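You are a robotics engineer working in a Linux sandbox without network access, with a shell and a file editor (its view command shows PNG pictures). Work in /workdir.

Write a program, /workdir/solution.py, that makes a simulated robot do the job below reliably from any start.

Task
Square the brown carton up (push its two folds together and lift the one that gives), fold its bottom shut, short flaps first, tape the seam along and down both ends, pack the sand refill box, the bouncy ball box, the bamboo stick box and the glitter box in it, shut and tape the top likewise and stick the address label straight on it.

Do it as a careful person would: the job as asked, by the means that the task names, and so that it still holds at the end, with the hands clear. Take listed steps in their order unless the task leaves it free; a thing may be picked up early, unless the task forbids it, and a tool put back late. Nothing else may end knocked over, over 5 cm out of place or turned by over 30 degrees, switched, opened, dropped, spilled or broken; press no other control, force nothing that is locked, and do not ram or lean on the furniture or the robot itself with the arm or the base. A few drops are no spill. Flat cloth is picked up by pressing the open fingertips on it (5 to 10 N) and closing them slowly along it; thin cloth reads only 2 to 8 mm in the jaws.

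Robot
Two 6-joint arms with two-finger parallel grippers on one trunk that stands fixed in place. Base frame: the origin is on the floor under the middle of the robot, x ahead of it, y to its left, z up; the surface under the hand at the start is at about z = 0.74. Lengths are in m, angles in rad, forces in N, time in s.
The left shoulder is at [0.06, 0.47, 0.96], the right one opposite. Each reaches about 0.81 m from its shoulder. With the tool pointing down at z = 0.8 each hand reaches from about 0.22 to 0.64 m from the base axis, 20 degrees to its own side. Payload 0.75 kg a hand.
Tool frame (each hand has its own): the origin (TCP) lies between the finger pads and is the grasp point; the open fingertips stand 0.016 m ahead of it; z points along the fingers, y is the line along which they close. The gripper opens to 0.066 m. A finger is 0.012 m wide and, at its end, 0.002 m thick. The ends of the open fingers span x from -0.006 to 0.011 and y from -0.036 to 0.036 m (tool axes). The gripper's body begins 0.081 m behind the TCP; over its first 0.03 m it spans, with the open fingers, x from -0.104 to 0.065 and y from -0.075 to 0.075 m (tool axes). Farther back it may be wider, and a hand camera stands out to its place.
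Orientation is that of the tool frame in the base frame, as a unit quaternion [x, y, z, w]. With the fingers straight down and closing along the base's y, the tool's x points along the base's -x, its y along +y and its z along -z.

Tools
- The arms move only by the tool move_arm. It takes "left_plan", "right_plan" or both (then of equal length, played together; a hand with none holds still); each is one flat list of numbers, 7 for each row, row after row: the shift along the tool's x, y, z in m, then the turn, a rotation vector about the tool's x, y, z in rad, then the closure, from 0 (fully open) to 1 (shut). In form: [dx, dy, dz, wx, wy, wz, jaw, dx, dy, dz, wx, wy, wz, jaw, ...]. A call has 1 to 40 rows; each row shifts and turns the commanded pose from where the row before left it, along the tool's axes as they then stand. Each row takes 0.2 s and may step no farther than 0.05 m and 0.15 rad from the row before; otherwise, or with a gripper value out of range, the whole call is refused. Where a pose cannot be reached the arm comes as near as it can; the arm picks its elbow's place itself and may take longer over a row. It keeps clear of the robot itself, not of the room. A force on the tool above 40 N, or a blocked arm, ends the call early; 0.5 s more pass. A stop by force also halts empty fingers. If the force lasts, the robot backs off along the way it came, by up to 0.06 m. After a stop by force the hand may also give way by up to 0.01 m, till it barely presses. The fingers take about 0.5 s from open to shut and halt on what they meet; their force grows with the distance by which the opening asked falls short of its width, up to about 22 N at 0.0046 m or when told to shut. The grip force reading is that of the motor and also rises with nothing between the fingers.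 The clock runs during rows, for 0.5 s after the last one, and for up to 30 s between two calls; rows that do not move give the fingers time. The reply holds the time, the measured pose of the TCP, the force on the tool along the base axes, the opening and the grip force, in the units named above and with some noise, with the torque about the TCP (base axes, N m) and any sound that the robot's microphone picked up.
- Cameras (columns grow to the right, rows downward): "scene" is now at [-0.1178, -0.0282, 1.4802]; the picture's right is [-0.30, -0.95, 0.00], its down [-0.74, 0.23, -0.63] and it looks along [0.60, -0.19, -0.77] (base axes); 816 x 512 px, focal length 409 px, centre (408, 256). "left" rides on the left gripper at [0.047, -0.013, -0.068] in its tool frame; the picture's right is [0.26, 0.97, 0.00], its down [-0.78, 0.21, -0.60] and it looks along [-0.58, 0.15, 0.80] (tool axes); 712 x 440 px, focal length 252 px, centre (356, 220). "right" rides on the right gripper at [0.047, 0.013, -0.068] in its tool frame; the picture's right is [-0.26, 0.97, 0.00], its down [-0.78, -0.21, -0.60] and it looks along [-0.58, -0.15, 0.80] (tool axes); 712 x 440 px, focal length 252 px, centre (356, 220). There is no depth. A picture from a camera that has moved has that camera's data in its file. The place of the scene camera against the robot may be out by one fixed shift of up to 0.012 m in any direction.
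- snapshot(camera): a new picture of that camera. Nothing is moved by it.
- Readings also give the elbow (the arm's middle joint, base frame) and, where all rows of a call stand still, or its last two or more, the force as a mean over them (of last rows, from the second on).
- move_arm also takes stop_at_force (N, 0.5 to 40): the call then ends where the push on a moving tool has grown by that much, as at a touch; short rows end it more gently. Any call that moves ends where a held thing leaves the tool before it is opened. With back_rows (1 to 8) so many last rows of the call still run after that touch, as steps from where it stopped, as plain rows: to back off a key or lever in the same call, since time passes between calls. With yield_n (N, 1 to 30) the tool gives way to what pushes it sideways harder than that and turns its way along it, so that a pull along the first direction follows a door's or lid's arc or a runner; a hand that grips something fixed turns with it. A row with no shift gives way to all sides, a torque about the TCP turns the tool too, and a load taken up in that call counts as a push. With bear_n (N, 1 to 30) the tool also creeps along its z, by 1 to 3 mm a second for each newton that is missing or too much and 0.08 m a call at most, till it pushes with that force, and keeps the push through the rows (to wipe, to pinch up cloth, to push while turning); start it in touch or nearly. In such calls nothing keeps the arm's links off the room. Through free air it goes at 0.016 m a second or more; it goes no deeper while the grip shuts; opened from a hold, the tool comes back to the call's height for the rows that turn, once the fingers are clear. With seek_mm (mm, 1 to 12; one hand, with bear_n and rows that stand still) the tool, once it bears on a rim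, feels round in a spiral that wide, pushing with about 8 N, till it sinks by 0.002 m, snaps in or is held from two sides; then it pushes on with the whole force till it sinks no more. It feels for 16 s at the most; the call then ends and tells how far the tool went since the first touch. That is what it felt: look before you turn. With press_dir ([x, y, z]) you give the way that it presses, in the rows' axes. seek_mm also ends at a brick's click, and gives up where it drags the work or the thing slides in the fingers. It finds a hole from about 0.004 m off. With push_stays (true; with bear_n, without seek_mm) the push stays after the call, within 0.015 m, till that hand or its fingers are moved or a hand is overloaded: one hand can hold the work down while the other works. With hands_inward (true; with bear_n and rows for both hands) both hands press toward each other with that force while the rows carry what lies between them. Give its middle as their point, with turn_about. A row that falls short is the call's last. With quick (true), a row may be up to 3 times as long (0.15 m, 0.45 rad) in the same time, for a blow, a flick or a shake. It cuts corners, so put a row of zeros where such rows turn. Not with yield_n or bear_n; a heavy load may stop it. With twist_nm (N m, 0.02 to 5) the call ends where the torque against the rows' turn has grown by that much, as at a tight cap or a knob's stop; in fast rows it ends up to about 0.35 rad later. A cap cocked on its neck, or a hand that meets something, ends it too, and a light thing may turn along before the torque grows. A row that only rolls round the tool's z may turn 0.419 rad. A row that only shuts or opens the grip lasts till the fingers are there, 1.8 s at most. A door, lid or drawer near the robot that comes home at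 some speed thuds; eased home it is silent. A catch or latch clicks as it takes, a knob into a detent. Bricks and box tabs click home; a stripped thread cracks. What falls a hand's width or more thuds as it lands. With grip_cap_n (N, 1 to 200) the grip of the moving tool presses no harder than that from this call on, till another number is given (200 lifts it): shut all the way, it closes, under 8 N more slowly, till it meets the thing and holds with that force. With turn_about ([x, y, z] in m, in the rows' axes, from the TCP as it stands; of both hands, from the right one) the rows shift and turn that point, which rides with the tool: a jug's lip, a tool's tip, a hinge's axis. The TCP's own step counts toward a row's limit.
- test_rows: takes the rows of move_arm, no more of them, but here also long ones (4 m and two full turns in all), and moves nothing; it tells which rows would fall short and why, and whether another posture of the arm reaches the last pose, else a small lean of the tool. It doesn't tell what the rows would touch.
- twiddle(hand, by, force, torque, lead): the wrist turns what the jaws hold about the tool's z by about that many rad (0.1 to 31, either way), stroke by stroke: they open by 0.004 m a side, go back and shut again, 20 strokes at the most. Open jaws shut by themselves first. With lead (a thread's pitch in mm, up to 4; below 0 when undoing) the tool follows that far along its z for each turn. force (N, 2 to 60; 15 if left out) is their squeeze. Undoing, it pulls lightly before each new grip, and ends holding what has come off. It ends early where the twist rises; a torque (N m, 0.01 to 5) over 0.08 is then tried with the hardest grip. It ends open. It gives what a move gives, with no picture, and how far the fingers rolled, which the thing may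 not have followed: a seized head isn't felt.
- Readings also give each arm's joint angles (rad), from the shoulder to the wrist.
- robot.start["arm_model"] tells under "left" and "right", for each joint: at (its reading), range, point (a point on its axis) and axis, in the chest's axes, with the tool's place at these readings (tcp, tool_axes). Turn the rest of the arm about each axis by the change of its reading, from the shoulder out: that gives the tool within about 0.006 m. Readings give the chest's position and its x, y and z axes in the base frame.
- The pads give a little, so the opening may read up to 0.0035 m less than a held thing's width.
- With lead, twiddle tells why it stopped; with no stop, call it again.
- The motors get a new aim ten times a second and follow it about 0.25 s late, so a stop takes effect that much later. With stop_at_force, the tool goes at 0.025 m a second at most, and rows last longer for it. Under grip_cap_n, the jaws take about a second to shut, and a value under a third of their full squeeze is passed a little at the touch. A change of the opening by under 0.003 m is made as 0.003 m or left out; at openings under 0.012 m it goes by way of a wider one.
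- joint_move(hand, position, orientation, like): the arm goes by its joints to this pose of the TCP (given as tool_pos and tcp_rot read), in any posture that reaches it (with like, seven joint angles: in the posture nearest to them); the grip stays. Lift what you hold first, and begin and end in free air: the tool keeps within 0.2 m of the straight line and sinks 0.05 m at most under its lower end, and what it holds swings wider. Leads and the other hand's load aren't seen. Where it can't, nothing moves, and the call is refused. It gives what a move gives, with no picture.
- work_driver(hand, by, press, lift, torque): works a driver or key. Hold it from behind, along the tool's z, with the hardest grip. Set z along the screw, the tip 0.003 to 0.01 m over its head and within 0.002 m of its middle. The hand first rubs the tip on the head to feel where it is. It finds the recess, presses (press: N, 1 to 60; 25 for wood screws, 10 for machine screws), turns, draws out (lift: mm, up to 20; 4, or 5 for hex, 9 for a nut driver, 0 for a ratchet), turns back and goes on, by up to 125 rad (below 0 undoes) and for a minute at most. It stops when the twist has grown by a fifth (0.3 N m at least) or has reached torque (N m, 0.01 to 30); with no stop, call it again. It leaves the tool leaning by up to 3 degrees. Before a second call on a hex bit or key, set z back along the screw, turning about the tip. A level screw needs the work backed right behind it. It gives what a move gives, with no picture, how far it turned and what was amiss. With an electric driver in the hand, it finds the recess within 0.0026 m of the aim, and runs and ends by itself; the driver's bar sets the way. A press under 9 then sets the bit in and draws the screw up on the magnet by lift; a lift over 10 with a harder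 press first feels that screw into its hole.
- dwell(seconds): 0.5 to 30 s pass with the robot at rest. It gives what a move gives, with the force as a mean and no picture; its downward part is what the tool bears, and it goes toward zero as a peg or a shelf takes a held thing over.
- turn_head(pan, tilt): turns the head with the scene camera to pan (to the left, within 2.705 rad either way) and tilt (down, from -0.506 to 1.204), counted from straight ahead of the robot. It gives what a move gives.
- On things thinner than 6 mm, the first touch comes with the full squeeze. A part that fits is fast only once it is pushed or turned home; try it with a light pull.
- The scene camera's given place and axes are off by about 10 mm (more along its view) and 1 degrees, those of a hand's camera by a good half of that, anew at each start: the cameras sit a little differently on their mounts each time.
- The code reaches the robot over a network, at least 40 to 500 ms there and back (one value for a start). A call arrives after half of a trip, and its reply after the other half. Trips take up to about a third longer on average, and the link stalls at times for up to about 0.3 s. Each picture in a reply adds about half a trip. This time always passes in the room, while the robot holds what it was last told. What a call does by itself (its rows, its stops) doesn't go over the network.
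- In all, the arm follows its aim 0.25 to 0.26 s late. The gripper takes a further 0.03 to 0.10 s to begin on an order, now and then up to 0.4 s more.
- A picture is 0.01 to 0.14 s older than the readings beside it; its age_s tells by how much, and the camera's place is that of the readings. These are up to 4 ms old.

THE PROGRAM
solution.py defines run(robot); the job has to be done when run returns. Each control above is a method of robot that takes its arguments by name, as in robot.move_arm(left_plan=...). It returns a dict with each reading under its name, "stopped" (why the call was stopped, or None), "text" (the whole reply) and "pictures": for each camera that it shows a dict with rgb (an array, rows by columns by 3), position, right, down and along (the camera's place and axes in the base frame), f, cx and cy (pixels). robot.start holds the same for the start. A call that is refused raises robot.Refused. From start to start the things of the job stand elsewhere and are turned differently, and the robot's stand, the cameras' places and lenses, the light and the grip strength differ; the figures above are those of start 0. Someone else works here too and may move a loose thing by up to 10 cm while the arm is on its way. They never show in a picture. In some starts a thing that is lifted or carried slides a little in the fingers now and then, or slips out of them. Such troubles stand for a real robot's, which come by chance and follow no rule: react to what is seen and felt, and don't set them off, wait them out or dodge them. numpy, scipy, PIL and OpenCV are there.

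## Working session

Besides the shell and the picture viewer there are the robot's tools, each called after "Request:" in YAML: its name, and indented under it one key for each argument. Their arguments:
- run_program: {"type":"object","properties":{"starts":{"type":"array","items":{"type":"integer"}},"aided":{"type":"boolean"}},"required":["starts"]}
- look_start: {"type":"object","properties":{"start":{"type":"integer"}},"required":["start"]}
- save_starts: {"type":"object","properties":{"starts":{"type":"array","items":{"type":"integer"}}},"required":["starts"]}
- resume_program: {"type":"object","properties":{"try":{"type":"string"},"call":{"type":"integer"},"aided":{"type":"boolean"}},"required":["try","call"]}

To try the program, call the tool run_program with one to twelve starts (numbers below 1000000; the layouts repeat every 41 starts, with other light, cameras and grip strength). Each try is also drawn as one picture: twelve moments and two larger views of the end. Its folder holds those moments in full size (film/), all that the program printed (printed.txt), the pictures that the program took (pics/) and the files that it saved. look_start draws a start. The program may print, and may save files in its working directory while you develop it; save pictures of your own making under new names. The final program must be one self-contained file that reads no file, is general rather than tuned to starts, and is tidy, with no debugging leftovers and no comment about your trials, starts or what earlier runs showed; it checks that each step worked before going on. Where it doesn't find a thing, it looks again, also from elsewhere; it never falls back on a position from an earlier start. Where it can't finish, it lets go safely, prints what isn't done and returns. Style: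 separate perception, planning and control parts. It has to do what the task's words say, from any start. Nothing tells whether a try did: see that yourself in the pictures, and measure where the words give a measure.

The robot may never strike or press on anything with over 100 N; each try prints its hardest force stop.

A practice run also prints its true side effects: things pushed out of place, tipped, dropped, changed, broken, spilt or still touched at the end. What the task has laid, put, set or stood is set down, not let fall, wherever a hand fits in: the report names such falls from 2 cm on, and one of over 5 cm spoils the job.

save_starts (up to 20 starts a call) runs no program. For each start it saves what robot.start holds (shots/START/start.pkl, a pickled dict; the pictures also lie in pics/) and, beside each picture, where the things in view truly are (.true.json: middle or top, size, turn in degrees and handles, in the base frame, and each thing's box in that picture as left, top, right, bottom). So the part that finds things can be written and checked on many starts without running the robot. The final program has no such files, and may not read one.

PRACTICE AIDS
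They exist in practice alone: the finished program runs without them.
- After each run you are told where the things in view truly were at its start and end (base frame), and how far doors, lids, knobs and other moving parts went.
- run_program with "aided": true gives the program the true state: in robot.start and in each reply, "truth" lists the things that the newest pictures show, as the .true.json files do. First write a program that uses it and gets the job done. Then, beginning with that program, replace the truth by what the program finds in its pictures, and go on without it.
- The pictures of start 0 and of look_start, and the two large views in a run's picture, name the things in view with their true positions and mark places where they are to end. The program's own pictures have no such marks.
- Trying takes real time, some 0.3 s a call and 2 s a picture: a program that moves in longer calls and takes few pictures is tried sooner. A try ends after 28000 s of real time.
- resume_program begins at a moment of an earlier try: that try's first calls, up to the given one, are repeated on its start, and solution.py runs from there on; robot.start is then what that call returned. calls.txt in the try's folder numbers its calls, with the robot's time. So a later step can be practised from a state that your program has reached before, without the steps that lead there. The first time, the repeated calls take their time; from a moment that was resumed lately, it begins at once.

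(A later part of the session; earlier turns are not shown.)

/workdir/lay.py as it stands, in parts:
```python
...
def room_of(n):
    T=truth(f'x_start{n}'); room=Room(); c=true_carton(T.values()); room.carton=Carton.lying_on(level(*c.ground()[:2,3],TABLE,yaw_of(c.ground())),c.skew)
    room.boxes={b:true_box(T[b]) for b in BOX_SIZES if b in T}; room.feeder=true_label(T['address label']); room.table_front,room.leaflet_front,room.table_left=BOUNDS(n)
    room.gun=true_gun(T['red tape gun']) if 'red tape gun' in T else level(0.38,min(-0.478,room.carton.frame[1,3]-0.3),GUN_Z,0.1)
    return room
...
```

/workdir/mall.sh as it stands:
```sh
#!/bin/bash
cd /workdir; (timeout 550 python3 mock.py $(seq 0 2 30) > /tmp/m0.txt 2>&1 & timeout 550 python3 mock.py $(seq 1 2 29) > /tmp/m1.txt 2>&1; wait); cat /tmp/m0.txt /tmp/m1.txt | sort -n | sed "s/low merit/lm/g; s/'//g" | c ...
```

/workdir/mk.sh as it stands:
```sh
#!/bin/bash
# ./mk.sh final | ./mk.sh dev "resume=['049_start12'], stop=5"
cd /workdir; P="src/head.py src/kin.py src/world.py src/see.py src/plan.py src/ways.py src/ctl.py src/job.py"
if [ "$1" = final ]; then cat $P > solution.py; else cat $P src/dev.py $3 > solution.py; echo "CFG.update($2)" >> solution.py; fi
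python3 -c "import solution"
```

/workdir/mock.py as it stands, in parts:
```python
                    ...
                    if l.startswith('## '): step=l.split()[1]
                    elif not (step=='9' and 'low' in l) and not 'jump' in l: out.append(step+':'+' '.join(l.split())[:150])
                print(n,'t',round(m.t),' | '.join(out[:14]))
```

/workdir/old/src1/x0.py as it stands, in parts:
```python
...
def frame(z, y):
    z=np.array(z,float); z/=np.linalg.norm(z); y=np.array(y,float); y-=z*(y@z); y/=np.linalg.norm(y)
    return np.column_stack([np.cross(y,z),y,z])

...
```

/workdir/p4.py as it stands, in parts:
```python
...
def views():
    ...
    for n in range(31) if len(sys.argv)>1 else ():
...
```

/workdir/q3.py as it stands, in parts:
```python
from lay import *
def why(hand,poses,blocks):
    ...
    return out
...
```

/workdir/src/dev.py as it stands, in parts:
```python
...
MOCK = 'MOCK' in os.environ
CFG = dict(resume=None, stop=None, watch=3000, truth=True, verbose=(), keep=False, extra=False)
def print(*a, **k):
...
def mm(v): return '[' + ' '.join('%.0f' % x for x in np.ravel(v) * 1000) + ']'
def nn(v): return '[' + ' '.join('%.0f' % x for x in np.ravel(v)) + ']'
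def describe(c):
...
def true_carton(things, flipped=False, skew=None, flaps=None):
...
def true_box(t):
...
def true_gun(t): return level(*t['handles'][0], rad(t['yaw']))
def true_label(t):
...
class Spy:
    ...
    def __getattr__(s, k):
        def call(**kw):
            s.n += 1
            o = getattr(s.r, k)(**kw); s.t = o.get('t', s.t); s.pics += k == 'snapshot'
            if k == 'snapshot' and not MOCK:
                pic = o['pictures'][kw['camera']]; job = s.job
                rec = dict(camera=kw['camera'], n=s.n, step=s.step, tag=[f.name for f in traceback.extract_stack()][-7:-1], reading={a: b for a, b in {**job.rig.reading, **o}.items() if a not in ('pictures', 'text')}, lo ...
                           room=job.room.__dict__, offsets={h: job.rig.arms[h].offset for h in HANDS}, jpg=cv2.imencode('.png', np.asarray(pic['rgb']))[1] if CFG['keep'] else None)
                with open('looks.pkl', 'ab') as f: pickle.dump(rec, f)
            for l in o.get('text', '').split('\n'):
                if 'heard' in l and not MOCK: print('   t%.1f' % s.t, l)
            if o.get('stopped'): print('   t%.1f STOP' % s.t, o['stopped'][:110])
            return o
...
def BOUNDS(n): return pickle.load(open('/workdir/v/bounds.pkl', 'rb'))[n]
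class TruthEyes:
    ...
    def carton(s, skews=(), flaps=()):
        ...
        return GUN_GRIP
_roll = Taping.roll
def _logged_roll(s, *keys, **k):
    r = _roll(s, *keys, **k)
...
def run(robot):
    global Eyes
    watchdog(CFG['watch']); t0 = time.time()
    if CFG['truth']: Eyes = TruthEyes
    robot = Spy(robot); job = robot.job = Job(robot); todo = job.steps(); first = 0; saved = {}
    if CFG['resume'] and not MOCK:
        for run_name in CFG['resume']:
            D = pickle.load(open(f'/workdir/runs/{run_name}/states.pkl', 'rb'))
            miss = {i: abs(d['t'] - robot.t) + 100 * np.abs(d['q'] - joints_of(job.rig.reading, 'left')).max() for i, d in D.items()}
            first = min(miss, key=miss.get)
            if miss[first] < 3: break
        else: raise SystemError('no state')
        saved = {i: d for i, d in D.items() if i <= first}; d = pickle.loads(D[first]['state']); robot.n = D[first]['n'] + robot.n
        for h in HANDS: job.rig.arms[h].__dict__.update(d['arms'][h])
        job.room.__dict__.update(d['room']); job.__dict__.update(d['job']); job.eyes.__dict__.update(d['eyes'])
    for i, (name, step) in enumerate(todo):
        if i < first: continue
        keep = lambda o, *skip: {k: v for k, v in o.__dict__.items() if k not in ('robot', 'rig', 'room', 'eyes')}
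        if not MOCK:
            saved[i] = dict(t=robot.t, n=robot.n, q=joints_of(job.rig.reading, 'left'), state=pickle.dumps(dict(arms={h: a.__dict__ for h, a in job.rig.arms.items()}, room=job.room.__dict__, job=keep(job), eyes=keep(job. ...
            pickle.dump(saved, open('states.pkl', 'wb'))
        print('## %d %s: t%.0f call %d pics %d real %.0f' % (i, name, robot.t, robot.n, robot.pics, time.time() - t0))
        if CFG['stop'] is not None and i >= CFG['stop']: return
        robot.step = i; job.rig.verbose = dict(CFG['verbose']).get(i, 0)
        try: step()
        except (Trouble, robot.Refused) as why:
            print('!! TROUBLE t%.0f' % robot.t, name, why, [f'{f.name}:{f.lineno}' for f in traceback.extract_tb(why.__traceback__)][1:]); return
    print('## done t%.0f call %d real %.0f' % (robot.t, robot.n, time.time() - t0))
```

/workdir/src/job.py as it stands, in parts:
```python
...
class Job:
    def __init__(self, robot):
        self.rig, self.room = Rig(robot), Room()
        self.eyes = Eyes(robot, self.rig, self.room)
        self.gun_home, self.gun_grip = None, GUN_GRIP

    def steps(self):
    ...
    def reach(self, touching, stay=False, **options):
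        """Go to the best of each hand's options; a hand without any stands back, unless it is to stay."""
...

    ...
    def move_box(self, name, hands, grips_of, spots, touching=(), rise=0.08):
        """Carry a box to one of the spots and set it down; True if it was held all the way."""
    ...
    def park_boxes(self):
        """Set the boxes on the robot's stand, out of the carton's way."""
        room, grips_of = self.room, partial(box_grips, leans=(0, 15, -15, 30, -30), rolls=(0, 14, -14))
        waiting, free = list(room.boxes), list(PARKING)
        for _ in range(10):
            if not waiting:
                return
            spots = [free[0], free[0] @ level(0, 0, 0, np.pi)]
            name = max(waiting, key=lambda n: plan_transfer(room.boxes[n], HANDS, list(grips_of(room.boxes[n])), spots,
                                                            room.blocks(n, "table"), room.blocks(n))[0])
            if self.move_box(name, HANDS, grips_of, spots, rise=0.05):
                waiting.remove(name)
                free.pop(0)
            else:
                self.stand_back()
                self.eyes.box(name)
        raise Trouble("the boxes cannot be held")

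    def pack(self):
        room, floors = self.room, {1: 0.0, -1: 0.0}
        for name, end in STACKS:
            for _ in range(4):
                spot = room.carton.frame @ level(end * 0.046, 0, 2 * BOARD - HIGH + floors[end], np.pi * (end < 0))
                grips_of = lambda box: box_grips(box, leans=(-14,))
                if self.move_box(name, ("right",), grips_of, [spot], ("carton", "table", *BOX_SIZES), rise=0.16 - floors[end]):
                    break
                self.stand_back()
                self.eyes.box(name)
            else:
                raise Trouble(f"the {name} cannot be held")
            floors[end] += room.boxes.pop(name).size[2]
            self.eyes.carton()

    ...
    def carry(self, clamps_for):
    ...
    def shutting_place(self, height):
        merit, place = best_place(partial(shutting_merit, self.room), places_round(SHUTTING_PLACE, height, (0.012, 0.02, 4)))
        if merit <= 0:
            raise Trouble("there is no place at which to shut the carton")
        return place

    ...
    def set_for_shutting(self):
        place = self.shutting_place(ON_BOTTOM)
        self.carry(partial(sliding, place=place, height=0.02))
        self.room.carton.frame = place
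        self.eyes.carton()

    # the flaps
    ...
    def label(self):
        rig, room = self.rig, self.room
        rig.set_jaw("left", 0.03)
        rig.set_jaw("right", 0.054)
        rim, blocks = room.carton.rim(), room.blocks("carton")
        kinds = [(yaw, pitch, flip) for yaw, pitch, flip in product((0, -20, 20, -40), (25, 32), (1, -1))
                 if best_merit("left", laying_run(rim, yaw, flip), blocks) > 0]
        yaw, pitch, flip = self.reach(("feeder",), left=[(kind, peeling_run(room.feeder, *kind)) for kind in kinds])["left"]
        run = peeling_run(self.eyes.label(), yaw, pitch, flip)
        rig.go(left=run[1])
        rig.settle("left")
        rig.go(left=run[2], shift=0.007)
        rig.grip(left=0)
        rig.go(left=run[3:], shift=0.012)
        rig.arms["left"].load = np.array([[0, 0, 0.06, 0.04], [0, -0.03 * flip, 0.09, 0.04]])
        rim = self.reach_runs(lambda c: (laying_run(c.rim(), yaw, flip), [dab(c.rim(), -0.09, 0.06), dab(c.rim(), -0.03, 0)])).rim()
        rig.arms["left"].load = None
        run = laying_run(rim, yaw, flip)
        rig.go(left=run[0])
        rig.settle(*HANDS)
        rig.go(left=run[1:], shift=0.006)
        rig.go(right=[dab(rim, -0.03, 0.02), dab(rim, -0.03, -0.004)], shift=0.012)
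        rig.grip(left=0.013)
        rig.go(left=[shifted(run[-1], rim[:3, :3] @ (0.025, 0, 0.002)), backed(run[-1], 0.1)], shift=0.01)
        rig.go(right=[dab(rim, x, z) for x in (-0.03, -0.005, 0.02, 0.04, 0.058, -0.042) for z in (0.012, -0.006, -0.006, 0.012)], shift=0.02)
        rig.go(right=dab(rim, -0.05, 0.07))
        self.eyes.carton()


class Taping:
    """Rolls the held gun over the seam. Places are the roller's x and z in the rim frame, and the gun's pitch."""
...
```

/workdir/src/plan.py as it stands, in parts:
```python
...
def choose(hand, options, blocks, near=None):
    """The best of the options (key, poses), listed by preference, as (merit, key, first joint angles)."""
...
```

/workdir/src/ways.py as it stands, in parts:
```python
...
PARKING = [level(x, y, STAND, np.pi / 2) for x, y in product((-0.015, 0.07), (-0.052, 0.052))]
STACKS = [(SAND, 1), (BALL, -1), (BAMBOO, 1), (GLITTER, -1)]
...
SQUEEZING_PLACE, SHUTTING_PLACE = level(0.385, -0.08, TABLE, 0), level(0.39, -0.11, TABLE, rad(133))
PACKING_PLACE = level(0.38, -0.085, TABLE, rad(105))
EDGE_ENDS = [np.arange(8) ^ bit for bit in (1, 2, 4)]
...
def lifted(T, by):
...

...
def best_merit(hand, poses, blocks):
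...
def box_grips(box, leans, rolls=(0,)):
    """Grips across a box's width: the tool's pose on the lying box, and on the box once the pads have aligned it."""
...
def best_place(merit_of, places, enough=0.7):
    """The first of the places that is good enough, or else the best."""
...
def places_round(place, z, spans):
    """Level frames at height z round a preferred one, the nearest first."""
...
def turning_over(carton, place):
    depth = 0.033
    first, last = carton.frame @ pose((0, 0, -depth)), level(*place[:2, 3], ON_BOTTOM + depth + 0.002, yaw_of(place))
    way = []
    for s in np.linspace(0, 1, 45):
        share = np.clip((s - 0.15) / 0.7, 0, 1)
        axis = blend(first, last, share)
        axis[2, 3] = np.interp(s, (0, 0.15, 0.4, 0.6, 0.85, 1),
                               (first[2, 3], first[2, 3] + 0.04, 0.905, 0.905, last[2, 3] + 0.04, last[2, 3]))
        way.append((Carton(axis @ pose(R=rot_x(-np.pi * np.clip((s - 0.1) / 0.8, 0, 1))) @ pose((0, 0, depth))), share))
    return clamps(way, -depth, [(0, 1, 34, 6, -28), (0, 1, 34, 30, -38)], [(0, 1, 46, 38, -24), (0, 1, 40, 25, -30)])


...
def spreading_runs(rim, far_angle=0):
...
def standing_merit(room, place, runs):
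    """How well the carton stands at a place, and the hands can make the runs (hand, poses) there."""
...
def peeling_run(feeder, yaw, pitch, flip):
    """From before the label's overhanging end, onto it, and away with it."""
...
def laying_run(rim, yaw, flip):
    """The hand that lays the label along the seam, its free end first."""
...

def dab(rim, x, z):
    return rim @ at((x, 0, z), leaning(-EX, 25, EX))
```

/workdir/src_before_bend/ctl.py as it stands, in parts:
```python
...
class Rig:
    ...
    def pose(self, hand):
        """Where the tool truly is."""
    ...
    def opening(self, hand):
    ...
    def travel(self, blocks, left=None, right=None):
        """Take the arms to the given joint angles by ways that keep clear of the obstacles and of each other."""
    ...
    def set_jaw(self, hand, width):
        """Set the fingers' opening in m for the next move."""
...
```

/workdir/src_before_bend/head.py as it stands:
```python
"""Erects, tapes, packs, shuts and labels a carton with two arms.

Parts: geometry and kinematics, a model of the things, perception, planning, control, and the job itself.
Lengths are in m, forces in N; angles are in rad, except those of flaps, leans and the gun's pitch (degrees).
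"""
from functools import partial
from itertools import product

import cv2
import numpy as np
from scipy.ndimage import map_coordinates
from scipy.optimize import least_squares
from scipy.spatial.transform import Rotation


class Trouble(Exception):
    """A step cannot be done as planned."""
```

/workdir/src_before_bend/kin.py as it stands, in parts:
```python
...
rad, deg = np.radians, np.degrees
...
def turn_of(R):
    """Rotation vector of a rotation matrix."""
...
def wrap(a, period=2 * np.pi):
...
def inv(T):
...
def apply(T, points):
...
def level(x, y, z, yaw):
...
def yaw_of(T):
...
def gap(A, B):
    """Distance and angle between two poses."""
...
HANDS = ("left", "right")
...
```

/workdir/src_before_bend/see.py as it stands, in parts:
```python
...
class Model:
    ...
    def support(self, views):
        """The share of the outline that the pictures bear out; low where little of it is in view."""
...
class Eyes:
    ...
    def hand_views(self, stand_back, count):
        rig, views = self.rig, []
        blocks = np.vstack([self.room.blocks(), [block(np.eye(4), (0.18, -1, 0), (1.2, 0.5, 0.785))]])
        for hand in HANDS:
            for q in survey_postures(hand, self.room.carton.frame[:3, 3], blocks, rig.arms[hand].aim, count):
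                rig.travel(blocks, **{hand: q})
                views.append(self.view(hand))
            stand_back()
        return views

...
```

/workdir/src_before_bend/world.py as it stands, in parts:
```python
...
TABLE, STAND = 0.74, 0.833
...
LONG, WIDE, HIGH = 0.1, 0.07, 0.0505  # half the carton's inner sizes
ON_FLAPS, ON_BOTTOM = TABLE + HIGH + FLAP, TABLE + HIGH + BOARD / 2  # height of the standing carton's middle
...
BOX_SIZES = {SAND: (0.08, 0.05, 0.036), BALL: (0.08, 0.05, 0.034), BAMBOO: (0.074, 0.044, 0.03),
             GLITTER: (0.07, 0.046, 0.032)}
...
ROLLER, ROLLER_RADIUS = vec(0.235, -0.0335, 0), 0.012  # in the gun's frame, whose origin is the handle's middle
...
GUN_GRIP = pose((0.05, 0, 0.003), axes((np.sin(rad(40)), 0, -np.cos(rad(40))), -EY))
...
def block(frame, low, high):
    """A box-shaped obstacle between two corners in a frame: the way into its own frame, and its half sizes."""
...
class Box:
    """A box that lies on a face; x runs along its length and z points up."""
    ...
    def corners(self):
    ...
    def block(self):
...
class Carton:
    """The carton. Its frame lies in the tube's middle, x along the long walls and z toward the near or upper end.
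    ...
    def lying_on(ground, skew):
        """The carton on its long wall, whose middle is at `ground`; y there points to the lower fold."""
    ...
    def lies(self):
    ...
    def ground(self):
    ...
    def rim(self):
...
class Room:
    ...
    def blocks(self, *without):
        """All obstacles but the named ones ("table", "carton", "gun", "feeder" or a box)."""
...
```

```bash
cd /workdir && cat > q4.py <<'E'
from q3 import *
room=room_of(0); room.carton=None; R=[]
for yaw,x0,y0 in product((0,20,40,60,70,110,120,140,160),(0.02,0.035),(-0.01,-0.025,-0.04)):
    P=[level(x0,y0,STAND,rad(yaw))@pose((a,b,0)) for a,b in product((-0.05,0.05),(-0.045,0.045))]
    room.boxes={n:Box(lifted(p,s[2]/2),s) for (n,s),p in zip(BOX_SIZES.items(),P)}
    m=lambda h,l,n,b:max(best_merit(h,[lifted(b.frame@g,0.07),b.frame@g],room.blocks(n,'table')) for g,_ in box_grips(b,(l,)))
    M=[min(m(h,l,n,b) for n,b in room.boxes.items()) for h,l in (('right',-14),('left',0),('left',15),('left',-15),('left',30),('left',-30),('right',0),('right',15),('right',30),('right',-30))]
    R.append((round(min(M[:1]+M[1:2]+M[6:7])+0.3*np.mean(np.maximum(M,0)),2),yaw,x0,y0,np.round(M,1),round(max(b.corners()[:,0].max() for b in room.boxes.values()),3)))
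for r in sorted(R,key=lambda r:-r[0])[:8]: print(*r)
E
python3 q4.py
```

```text
1.09 0 0.035 -0.01 [0.9 0.9 0.8 0.8 0.7 0.7 0.9 0.8 0.7 0.7] 0.122
1.07 0 0.02 -0.01 [0.9 0.8 0.5 0.8 0.7 0.7 0.8 0.5 0.7 0.7] 0.107
1.07 160 0.035 -0.01 [0.9 0.8 0.8 0.8 0.7 0.7 0.9 0.8 0.7 0.7] 0.144
1.0 20 0.035 -0.01 [0.9 0.8 0.8 0.8 0.7 0.7 0.9 0.8 0.7 0.7] 0.14
0.97 70 0.035 -0.01 [0.9 0.7 0.8 0.7 0.7 0.7 0.7 0.8 0.7 0.7] 0.128
0.95 0 0.035 -0.025 [0.9 0.7 0.8 0.8 0.7 0.7 0.9 0.8 0.7 0.7] 0.122
0.93 60 0.035 -0.01 [0.9 0.7 0.8 0.8 0.7 0.7 0.7 0.8 0.7 0.7] 0.137
0.93 140 0.035 -0.01 [0.9 0.7 0.8 0.8 0.7 0.7 0.9 0.8 0.7 0.7] 0.149
```

```bash
cd /workdir && sed -i 's/^PARKING = .*/PARKING = [level(x, y, STAND, 0) for x, y in product((-0.017, 0.081), (-0.055, 0.035))]/' src/ways.py && ./mk.sh dev "stop=1" && sed -i "s/elif not (step=='9' and 'low' in l) and not 'jump' in l/elif 'jump' not in l and 'dragged' not in l/" mock.py && ./mall.sh
```

```text
0 t 690 14:lm {left: 0.06, right: 1.0}
1 t 694 
2 t 688 14:lm {left: 0.35, right: 1.0}
3 t 682 
4 t 679 
5 t 684 
6 t 676 
7 t 681 14:lm {left: 0.28, right: 1.0}
8 t 637 1:nudged left [-30 0] | 7:lm {left: 0.3, right: 1.0} | 14:lm {left: -0.82} | 14:!! TROUBLE t637 stick the label on the left hand cannot work at [ 0.37 -0.02 0.93] [label:2136, reach:1712, begin:43, begin:1632]
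9 t 693 1:nudged left [-30 0]
10 t 693 
11 t 679 
12 t 686 
13 t 690 
14 t 328 7:!! TROUBLE t328 turn the carton over there is no place at which to pack the carton [turn_over:1979]
15 t 685 1:nudged left [-30 0]
16 t 680 1:lm {left: 0.4}
17 t 688 
18 t 680 14:lm {left: 0.28, right: 1.0}
19 t 666 2:lm {left: 0.41, right: 1.0}
20 t 696 1:lm {right: 0.36} | 1:nudged right [-30 0]
21 t 681 
22 t 687 7:lm {left: 0.34, right: 1.0} | 10:lm {left: 0.21, right: 1.0} | 12:lm {left: 0.1, right: 0.89} | 14:lm {left: 0.1, right: 1.0}
23 t 686 1:lm {right: 0.35}
24 t 687 
25 t 674 14:lm {left: 0.38, right: 1.0}
26 t 677 
27 t 665 14:lm {left: 0.38, right: 1.0}
28 t 634 0:!! UNREACHABLE left call 1 row 0 [ 0.353 -0.004 0.996] [-0. 0. -1.] | 14:lm {left: -1.28} | 14:!! TROUBLE t634 stick the label on the left hand cannot work at [ 0.42 -0.05 0.93] [label:2136, reach:1712, begin:43, begin:1632]
29 t 680 
30 t 692 14:lm {left: 0.38, right: 1.0}
```

```bash
cd /workdir && cat > q5.py <<'E'
from q3 import *
for n in (14,22,8):
    room=room_of(n); room.boxes={k:Box(lifted(p,s[2]/2),s) for (k,s),p in zip(BOX_SIZES.items(),PARKING)}
    m,sp=best_place(partial(shutting_merit,room),places_round(SHUTTING_PLACE,ON_FLAPS,(0.012,0.02,4))); print(n,'shut',round(m,2),mm(sp[:2,3]),round(deg(yaw_of(sp))),'feeder',mm(room.feeder[:2,3]),mm(BOUNDS(n)))
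    room.carton=Carton(sp,flaps=[[90]*4,[0]*4])
    for p in places_round(PACKING_PLACE,ON_BOTTOM,(0.012,0.02,6))[:1]+[level(0.35,-0.085,ON_BOTTOM,rad(105)),level(0.36,-0.12,ON_BOTTOM,rad(105))]:
        print(' ',mm(p[:2,3]),[why(h,r,room.blocks('carton','gun')) for h,r in zip(HANDS,spreading_runs(lifted(p,HIGH)))])
        for h,o in turning_over(room.carton,p).items(): print('     ',h,[why(h,r,room.blocks('carton')) for _,r in o])
E
python3 q5.py | sed 's/ lo[0-9][^)]*)/)/g'
```

```text
14 shut 0.79 [366 -110] 133 feeder [544 108] [218 626 214]
  [380 -85] [['ease 1.00 (q3 1.00 q5 0.44) dist 0.027 block 11 ball 2', 'ease 1.00 (q3 1.00 q5 0.44) dist 0.027 block 11 ball 2'], ['ease 1.86 (q3 1.43 q5 1.18) dist 0.082 block 0 ball 3', 'ease 1.64 (q3 1.43 q5 1.18) dist 0.082 block 0 ball 3']]
      left [['cannot follow', 'ease 1.35 (q3 1.89 q5 0.42) dist -0.005 block 0 ball 10'], ['cannot follow', 'ease 1.07 (q3 1.87 q5 0.36) dist -0.005 block 0 ball 10']]
      right [['ease 1.48 (q3 1.24 q5 1.09) dist 0.033 block 11 ball 9', 'cannot follow'], ['ease 1.39 (q3 1.20 q5 1.15) dist 0.051 block 11 ball 9', 'cannot follow']]
  [350 -85] [['ease 1.20 (q3 1.19 q5 0.39) dist 0.027 block 11 ball 2', 'ease 1.20 (q3 1.19 q5 0.39) dist 0.027 block 11 ball 2'], ['ease 2.12 (q3 1.56 q5 1.13) dist 0.068 block 0 ball 3', 'ease 1.94 (q3 1.56 q5 1.13) dist 0.068 block 0 ball 3']]
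      left [['cannot follow', 'ease 0.94 (q3 1.89 q5 0.42) dist -0.005 block 0 ball 10'], ['cannot follow', 'ease 0.96 (q3 1.87 q5 0.34) dist -0.005 block 0 ball 10']]
      right [['ease 1.48 (q3 1.24 q5 1.09) dist 0.036 block 11 ball 9', 'cannot follow'], ['ease 1.39 (q3 1.20 q5 1.12) dist 0.051 block 11 ball 9', 'cannot follow']]
  [360 -120] [['ease 0.94 (q3 0.97 q5 0.38) dist 0.027 block 10 ball 2', 'ease 0.94 (q3 0.97 q5 0.38) dist 0.027 block 10 ball 2'], ['ease 2.22 (q3 1.61 q5 1.16) dist 0.071 block 0 ball 3', 'ease 1.80 (q3 1.61 q5 1.16) dist 0.071 block 0 ball 3']]
      left [['cannot follow', 'ease 1.17 (q3 1.89 q5 0.42) dist -0.005 block 0 ball 10'], ['cannot follow', 'ease 0.71 (q3 1.85 q5 0.29) dist -0.005 block 0 ball 10']]
      right [['ease 1.48 (q3 1.24 q5 1.10) dist 0.034 block 11 ball 9', 'cannot follow'], ['ease 1.39 (q3 1.20 q5 1.17) dist 0.041 block 11 ball 10', 'cannot follow']]
22 shut 0.64 [366 -130] 129 feeder [530 62] [215 605 209]
  [380 -85] [['ease 1.00 (q3 1.00 q5 0.44) dist 0.021 block 10 ball 1', 'ease 1.00 (q3 1.00 q5 0.44) dist 0.021 block 10 ball 1'], ['ease 1.86 (q3 1.43 q5 1.18) dist 0.082 block 0 ball 3', 'ease 1.64 (q3 1.43 q5 1.18) dist 0.082 block 0 ball 3']]
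      left [['cannot follow', 'ease 1.01 (q3 1.85 q5 0.35) dist 0.007 block 0 ball 10'], ['cannot follow', 'ease 1.01 (q3 1.84 q5 0.35) dist 0.007 block 0 ball 10']]
      right [['ease 1.77 (q3 1.38 q5 1.08) dist 0.043 block 11 ball 9', 'cannot follow'], ['ease 1.69 (q3 1.35 q5 1.15) dist 0.049 block 4 ball 9', 'cannot follow']]
  [350 -85] [['ease 1.20 (q3 1.19 q5 0.39) dist 0.021 block 11 ball 1', 'ease 1.20 (q3 1.19 q5 0.39) dist 0.021 block 11 ball 1'], ['ease 2.12 (q3 1.56 q5 1.13) dist 0.068 block 0 ball 3', 'ease 1.94 (q3 1.56 q5 1.13) dist 0.068 block 0 ball 3']]
      left [['cannot follow', 'ease 0.94 (q3 1.85 q5 0.35) dist 0.007 block 0 ball 10'], ['cannot follow', 'ease 0.96 (q3 1.84 q5 0.34) dist -0.003 block 0 ball 12']]
      right [['ease 1.77 (q3 1.38 q5 1.07) dist 0.047 block 11 ball 9', 'cannot follow'], ['ease 1.69 (q3 1.35 q5 1.12) dist 0.049 block 4 ball 9', 'cannot follow']]
  [360 -120] [['ease 0.94 (q3 0.97 q5 0.38) dist 0.025 block 10 ball 1', 'ease 0.94 (q3 0.97 q5 0.38) dist 0.025 block 10 ball 1'], ['ease 2.22 (q3 1.61 q5 1.16) dist 0.071 block 0 ball 3', 'ease 1.80 (q3 1.61 q5 1.16) dist 0.071 block 0 ball 3']]
      left [['cannot follow', 'ease 1.01 (q3 1.85 q5 0.35) dist 0.007 block 0 ball 10'], ['cannot follow', 'ease 0.71 (q3 1.82 q5 0.29) dist 0.001 block 0 ball 12']]
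      right [['ease 1.77 (q3 1.38 q5 1.08) dist 0.037 block 11 ball 9', 'cannot follow'], ['ease 1.69 (q3 1.35 q5 1.17) dist 0.049 block 4 ball 9', 'cannot follow']]
8 shut 0.79 [378 -110] 133 feeder [532 -19] [221 634 179]
  [380 -85] [['ease 1.00 (q3 1.00 q5 0.44) dist 0.021 block 10 ball 1', 'ease 1.00 (q3 1.00 q5 0.44) dist 0.021 block 10 ball 1'], ['ease 1.86 (q3 1.43 q5 1.18) dist 0.082 block 0 ball 3', 'ease 1.64 (q3 1.43 q5 1.18) dist 0.082 block 0 ball 3']]
      left [['cannot follow', 'ease 1.25 (q3 1.88 q5 0.40) dist 0.006 block 0 ball 10'], ['cannot follow', 'ease 1.07 (q3 1.86 q5 0.36) dist 0.006 block 0 ball 10']]
      right [['ease 1.32 (q3 1.16 q5 1.10) dist 0.055 block 4 ball 12', 'cannot follow'], ['ease 1.22 (q3 1.11 q5 1.15) dist 0.050 block 4 ball 9', 'cannot follow']]
  [350 -85] [['ease 1.20 (q3 1.19 q5 0.39) dist 0.021 block 11 ball 1', 'ease 1.20 (q3 1.19 q5 0.39) dist 0.021 block 11 ball 1'], ['ease 2.12 (q3 1.56 q5 1.13) dist 0.068 block 0 ball 3', 'ease 1.94 (q3 1.56 q5 1.13) dist 0.068 block 0 ball 3']]
      left [['cannot follow', 'ease 0.94 (q3 1.88 q5 0.40) dist 0.006 block 0 ball 10'], ['cannot follow', 'ease 0.96 (q3 1.86 q5 0.34) dist -0.003 block 0 ball 12']]
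      right [['ease 1.32 (q3 1.16 q5 1.10) dist 0.055 block 4 ball 12', 'cannot follow'], ['ease 1.22 (q3 1.11 q5 1.12) dist 0.050 block 4 ball 9', 'cannot follow']]
  [360 -120] [['ease 0.94 (q3 0.97 q5 0.38) dist 0.021 block 11 ball 1', 'ease 0.94 (q3 0.97 q5 0.38) dist 0.021 block 11 ball 1'], ['ease 2.22 (q3 1.61 q5 1.16) dist 0.071 block 0 ball 3', 'ease 1.80 (q3 1.61 q5 1.16) dist 0.071 block 0 ball 3']]
      left [['cannot follow', 'ease 1.17 (q3 1.88 q5 0.40) dist 0.006 block 0 ball 10'], ['cannot follow', 'ease 0.71 (q3 1.84 q5 0.29) dist 0.001 block 0 ball 12']]
      right [['ease 1.32 (q3 1.16 q5 1.11) dist 0.055 block 4 ball 12', 'cannot follow'], ['ease 1.22 (q3 1.11 q5 1.17) dist 0.050 block 4 ball 9', 'cannot follow']]
```

```bash
cd /workdir && python3 - <<'E'
w=open('src/ways.py').read()
w=w.replace("[(0, 1, 34, 6, -28), (0, 1, 34, 30, -38)], [(0, 1, 46","[(0, 1, 34, 6, -28), (0, 1, 34, 30, -38), (0, 1, 46, 14, -32)], [(0, 1, 46")
w=w.replace('''def dab(rim''','''LABEL_PINCHES = list(product((0, -20, 20, -40, -55), (25, 32), (1, -1)))


def peeling_options(room, rim):
    blocks = room.blocks("carton")
    return [(kind, peeling_run(room.feeder, *kind)) for kind in LABEL_PINCHES
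            if best_merit("left", laying_run(rim, kind[0], kind[2]), blocks) > 0.25]


def labelling_merit(room, place):
    merit = standing_merit(room, place, [("right", [dab(lifted(place, HIGH), x, 0) for x in (-0.09, 0.06)])])
    if merit > 0:
        blocks = np.vstack([room.blocks("carton", "feeder"), [Carton(place, flaps=np.full((2, 4), 90)).block()]])
        merit = min(merit, choose("left", peeling_options(room, lifted(place, HIGH)), blocks)[0])
    return merit


def dab(rim''')
open('src/ways.py','w').write(w)
j=open('src/job.py').read()
j=j.replace('''        place = self.shutting_place(ON_BOTTOM)
        self.carry(partial(sliding, place=place, height=0.02))
        self.room.carton.frame = place
        self.eyes.carton()
''','''        self.slide_to(self.shutting_place(ON_BOTTOM), 0.02)

    def slide_to(self, place, height):
        self.carry(partial(sliding, place=place, height=height))
        self.room.carton.frame = place
        self.eyes.carton()
''')
a=j.index('''        rig.set_jaw("left", 0.03)
        rig.set_jaw("right", 0.054)'''); b=j.index('        run = peeling_run(self.eyes.label()')
j=j[:a]+'''        if labelling_merit(room, room.carton.frame) < 0.4:
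            self.slide_to(best_place(partial(labelling_merit, room), places_round(LABELLING_PLACE, ON_BOTTOM, (0.02, 0.02, 10)))[1], 0.02)
        rig.set_jaw("left", 0.03)
        rig.set_jaw("right", 0.054)
        yaw, pitch, flip = self.reach(("feeder",), left=peeling_options(room, room.carton.rim()))["left"]
'''+j[b:]
open('src/job.py','w').write(j)
w=open('src/ways.py').read()
w=w.replace("PACKING_PLACE = level(0.38, -0.085, TABLE, rad(105))","PACKING_PLACE, LABELLING_PLACE = level(0.38, -0.085, TABLE, rad(105)), level(0.37, -0.16, TABLE, rad(125))")
open('src/ways.py','w').write(w)
E
./mk.sh dev "stop=1" && ./mall.sh | grep ':'
```

```text
2 t 688 14:lm {left: 0.35, right: 1.0}
7 t 681 14:lm {left: 0.28, right: 1.0}
8 t 702 1:nudged left [-30 0]
9 t 687 1:nudged left [-30 0]
14 t 689 10:lm {left: 0.21, right: 1.0} | 12:lm {left: 0.1, right: 0.72}
15 t 685 1:nudged left [-30 0]
16 t 680 1:lm {left: 0.4}
18 t 680 14:lm {left: 0.28, right: 1.0}
19 t 666 2:lm {left: 0.41, right: 1.0}
20 t 696 1:lm {right: 0.36} | 1:nudged right [-30 0]
22 t 683 7:lm {left: 0.34, right: 1.0} | 10:lm {left: 0.21, right: 1.0} | 12:lm {left: 0.1, right: 0.89}
23 t 680 1:lm {right: 0.35}
25 t 674 14:lm {left: 0.38, right: 1.0}
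27 t 665 14:lm {left: 0.38, right: 1.0}
28 t 700 0:!! UNREACHABLE left call 1 row 0 [ 0.353 -0.004 0.996] [-0. 0. -1.]
30 t 692 14:lm {left: 0.38, right: 1.0}
```

```bash
cd /workdir && python3 - <<'E'
c=open('src/ctl.py').read()
c=c.replace('''            if merit <= 0:
                raise Trouble(f"the {hand} hand cannot work''','''            if merit <= -0.25:
                raise Trouble(f"the {hand} hand cannot work''')
open('src/ctl.py','w').write(c)
s=open('src/see.py').read()
s=s.replace('''                rig.travel(blocks, **{hand: q})
                views.append(self.view(hand))
''','''                with suppress(Trouble):
                    rig.travel(blocks, **{hand: q})
                views.append(self.view(hand))
''')
open('src/see.py','w').write(s)
h=open('src/head.py').read()
h=h.replace('from functools','from contextlib import suppress\nfrom functools'); open('src/head.py','w').write(h)
j=open('src/job.py').read()
j=j.replace('''        waiting, free = list(room.boxes), list(PARKING)
        for _ in range(10):
            if not waiting:
                return
''','''        for _ in range(10):
            waiting = [name for name, box in room.boxes.items() if box.frame[2, 3] < STAND]
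            if not waiting:
                return
            free = sorted(PARKING, key=lambda spot: any(gap(spot, box.frame)[0] < 0.07 for box in room.boxes.values()))
''')
j=j.replace('''            if self.move_box(name, HANDS, grips_of, spots, rise=0.05):
                waiting.remove(name)
                free.pop(0)
            else:
''','''            if not self.move_box(name, HANDS, grips_of, spots, rise=0.05):
''')
j=j.replace('''        room, floors = self.room, {1: 0.0, -1: 0.0}
        for name, end in STACKS:
''','''        room, floors = self.room, self.floors
        for name, end in [stack for stack in STACKS if stack[0] in room.boxes]:
''')
j=j.replace("        self.gun_home, self.gun_grip = None, GUN_GRIP\n","        self.gun_home, self.gun_grip, self.floors = None, GUN_GRIP, {1: 0.0, -1: 0.0}\n")
open('src/job.py','w').write(j)

d=open('src/dev.py').read()
d=d.replace("_roll = Taping.roll\n",'''RealEyes = Eyes
def err(A, B, p=2 * np.pi): return mm((A - B)[:3, 3]) + '%.1f' % deg(wrap(yaw_of(A) - yaw_of(B), p))
class CheckedEyes(RealEyes):
    def view(s, camera):
        v = RealEyes.view(s, camera); t = s.robot.last.get('truth') or []
        s.now = {**getattr(s, 'now', {}), **{a['name']: a for a in t}}; s.cams = getattr(s, 'cams', '') + camera[0]; return v
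    def followed(s, name, views, models, find):
        s.sup = -1; m = RealEyes.followed(s, name, views, models, find); s.sup = m.support(views); return m
    def fresh(s): s.now, s.cams, s.t0 = {}, '', time.process_time()
    def head(s): return 't%.0f %s %.1fs sup%.2f' % (s.robot.t, s.cams, time.process_time() - s.t0, s.sup)
    def survey(s, sb):
        s.fresh(); RealEyes.survey(s, sb); r, T = s.room, s.now
        print('survey', s.cams, mm(s.calibration), mm([r.table_front, r.leaflet_front, r.table_left]), describe(r.carton))
        if T: print('  err', err(r.carton.ground(), true_carton(T.values()).ground()), *[err(A, f(T[k])) for k, A, f in (('red tape gun', r.gun, true_gun), ('address label', r.feeder, true_label)) if k in T], *[err(b.frame, true_box(T[k]).frame, np.pi) for k, b in r.boxes.items() if k in T])
    def carton(s, skews=(), flaps=()):
        s.fresh(); old = s.room.carton; c = None
        try: c = RealEyes.carton(s, skews, flaps)
        except Trouble:
            if not (s.now and CFG['rescue']): raise
        t = true_carton(s.now.values(), old.frame[2, 3] < ON_BOTTOM + 0.02 and old.frame[2, 2] > 0.5, old.skew, old.flaps) if s.now else None
        if t is None:
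            if c is None: raise Trouble('lost')
            print(s.head(), 'carton', describe(c)); return c
        A, B = (k and (k.ground() if t.lies() else k.frame) for k in (c, t))
        bad = c is None or np.linalg.norm((A - B)[:2, 3]) > 0.014 or abs(wrap(yaw_of(A) - yaw_of(B))) > rad(5) or abs(c.skew - t.skew) > rad(7) or (len(flaps) and np.abs(c.flaps - t.flaps)[0, flaps].max() > 15)
        print(s.head(), 'carton', describe(t), 'err', c and err(A, B) + ' th%.0f ' % deg(c.skew - t.skew) + nn(c.flaps[0] - t.flaps[0]), 'BAD' * bool(bad))
        if bad and CFG['rescue']:
            if t.frame[2, 2] > 0.95: t.frame = level(*t.frame[:2, 3], old.frame[2, 3], yaw_of(t.frame))
            elif abs(t.frame[2, 2]) < 0.1: t = Carton.lying_on(level(*t.ground()[:2, 3], TABLE, yaw_of(t.ground())), t.skew)
            s.room.carton = c = t
        return c
    def box(s, name):
        s.fresh(); old = s.room.boxes[name]; b = RealEyes.box(s, name)
        print(s.head(), name[:6], mm(b.frame[:3, 3]), 'moved', err(b.frame, old.frame), 'err', name in s.now and err(b.frame, true_box(s.now[name]).frame, np.pi)); return b
    def gun(s):
        s.fresh(); old = s.room.gun; g = RealEyes.gun(s); print(s.head(), 'gun moved', err(g, old), 'err', 'red tape gun' in s.now and err(g, true_gun(s.now['red tape gun']))); return g
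    def label(s):
        s.fresh(); old = s.room.feeder; g = RealEyes.label(s); print(s.head(), 'label moved', err(g, old), 'err', 'address label' in s.now and err(g, true_label(s.now['address label']))); return g
    def grip_on_gun(s, grip):
        s.fresh(); new = RealEyes.grip_on_gun(s, grip); D = GUN_GRIP @ inv(new); G = s.rig.pose('right') @ inv(new); g = s.now.get('red tape gun')
        print('   gun in hand: roller', mm(apply(D, ROLLER) - ROLLER), 'turn', nn(deg(turn_of(D[:3, :3]))), 'o%.0f' % (1000 * s.rig.opening('right')), g and 'true centre/handle off ' + mm(G[:3, :3].T @ (g['centre'] - apply(G, [0.0938, 0.0169, 0]))) + mm(G[:3, :3].T @ (g['handles'][0] - G[:3, 3])))
        return new
_roll = Taping.roll
''')
d=d.replace("s.t = o.get('t', s.t); s.pics","s.last = o; s.t = o.get('t', s.t); s.pics")
d=d.replace("    if CFG['truth']: Eyes = TruthEyes\n","    Eyes = TruthEyes if CFG['truth'] else CheckedEyes\n")
d=d.replace("truth=True, verbose","truth=False, rescue=False, verbose")
d=d.replace("            if o.get('stopped'): print","            if 'out of reach' in o.get('text', ''): print('   t%.1f' % s.t, [l[:200] for l in o['text'].split('\\n') if 'out of reach' in l])\n            if o.get('stopped'): print")
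open('src/dev.py','w').write(d)
E
./mk.sh dev "rescue=True,watch=3300" && timeout 100 python3 mock.py 12
```

```text
12 t 686 
```

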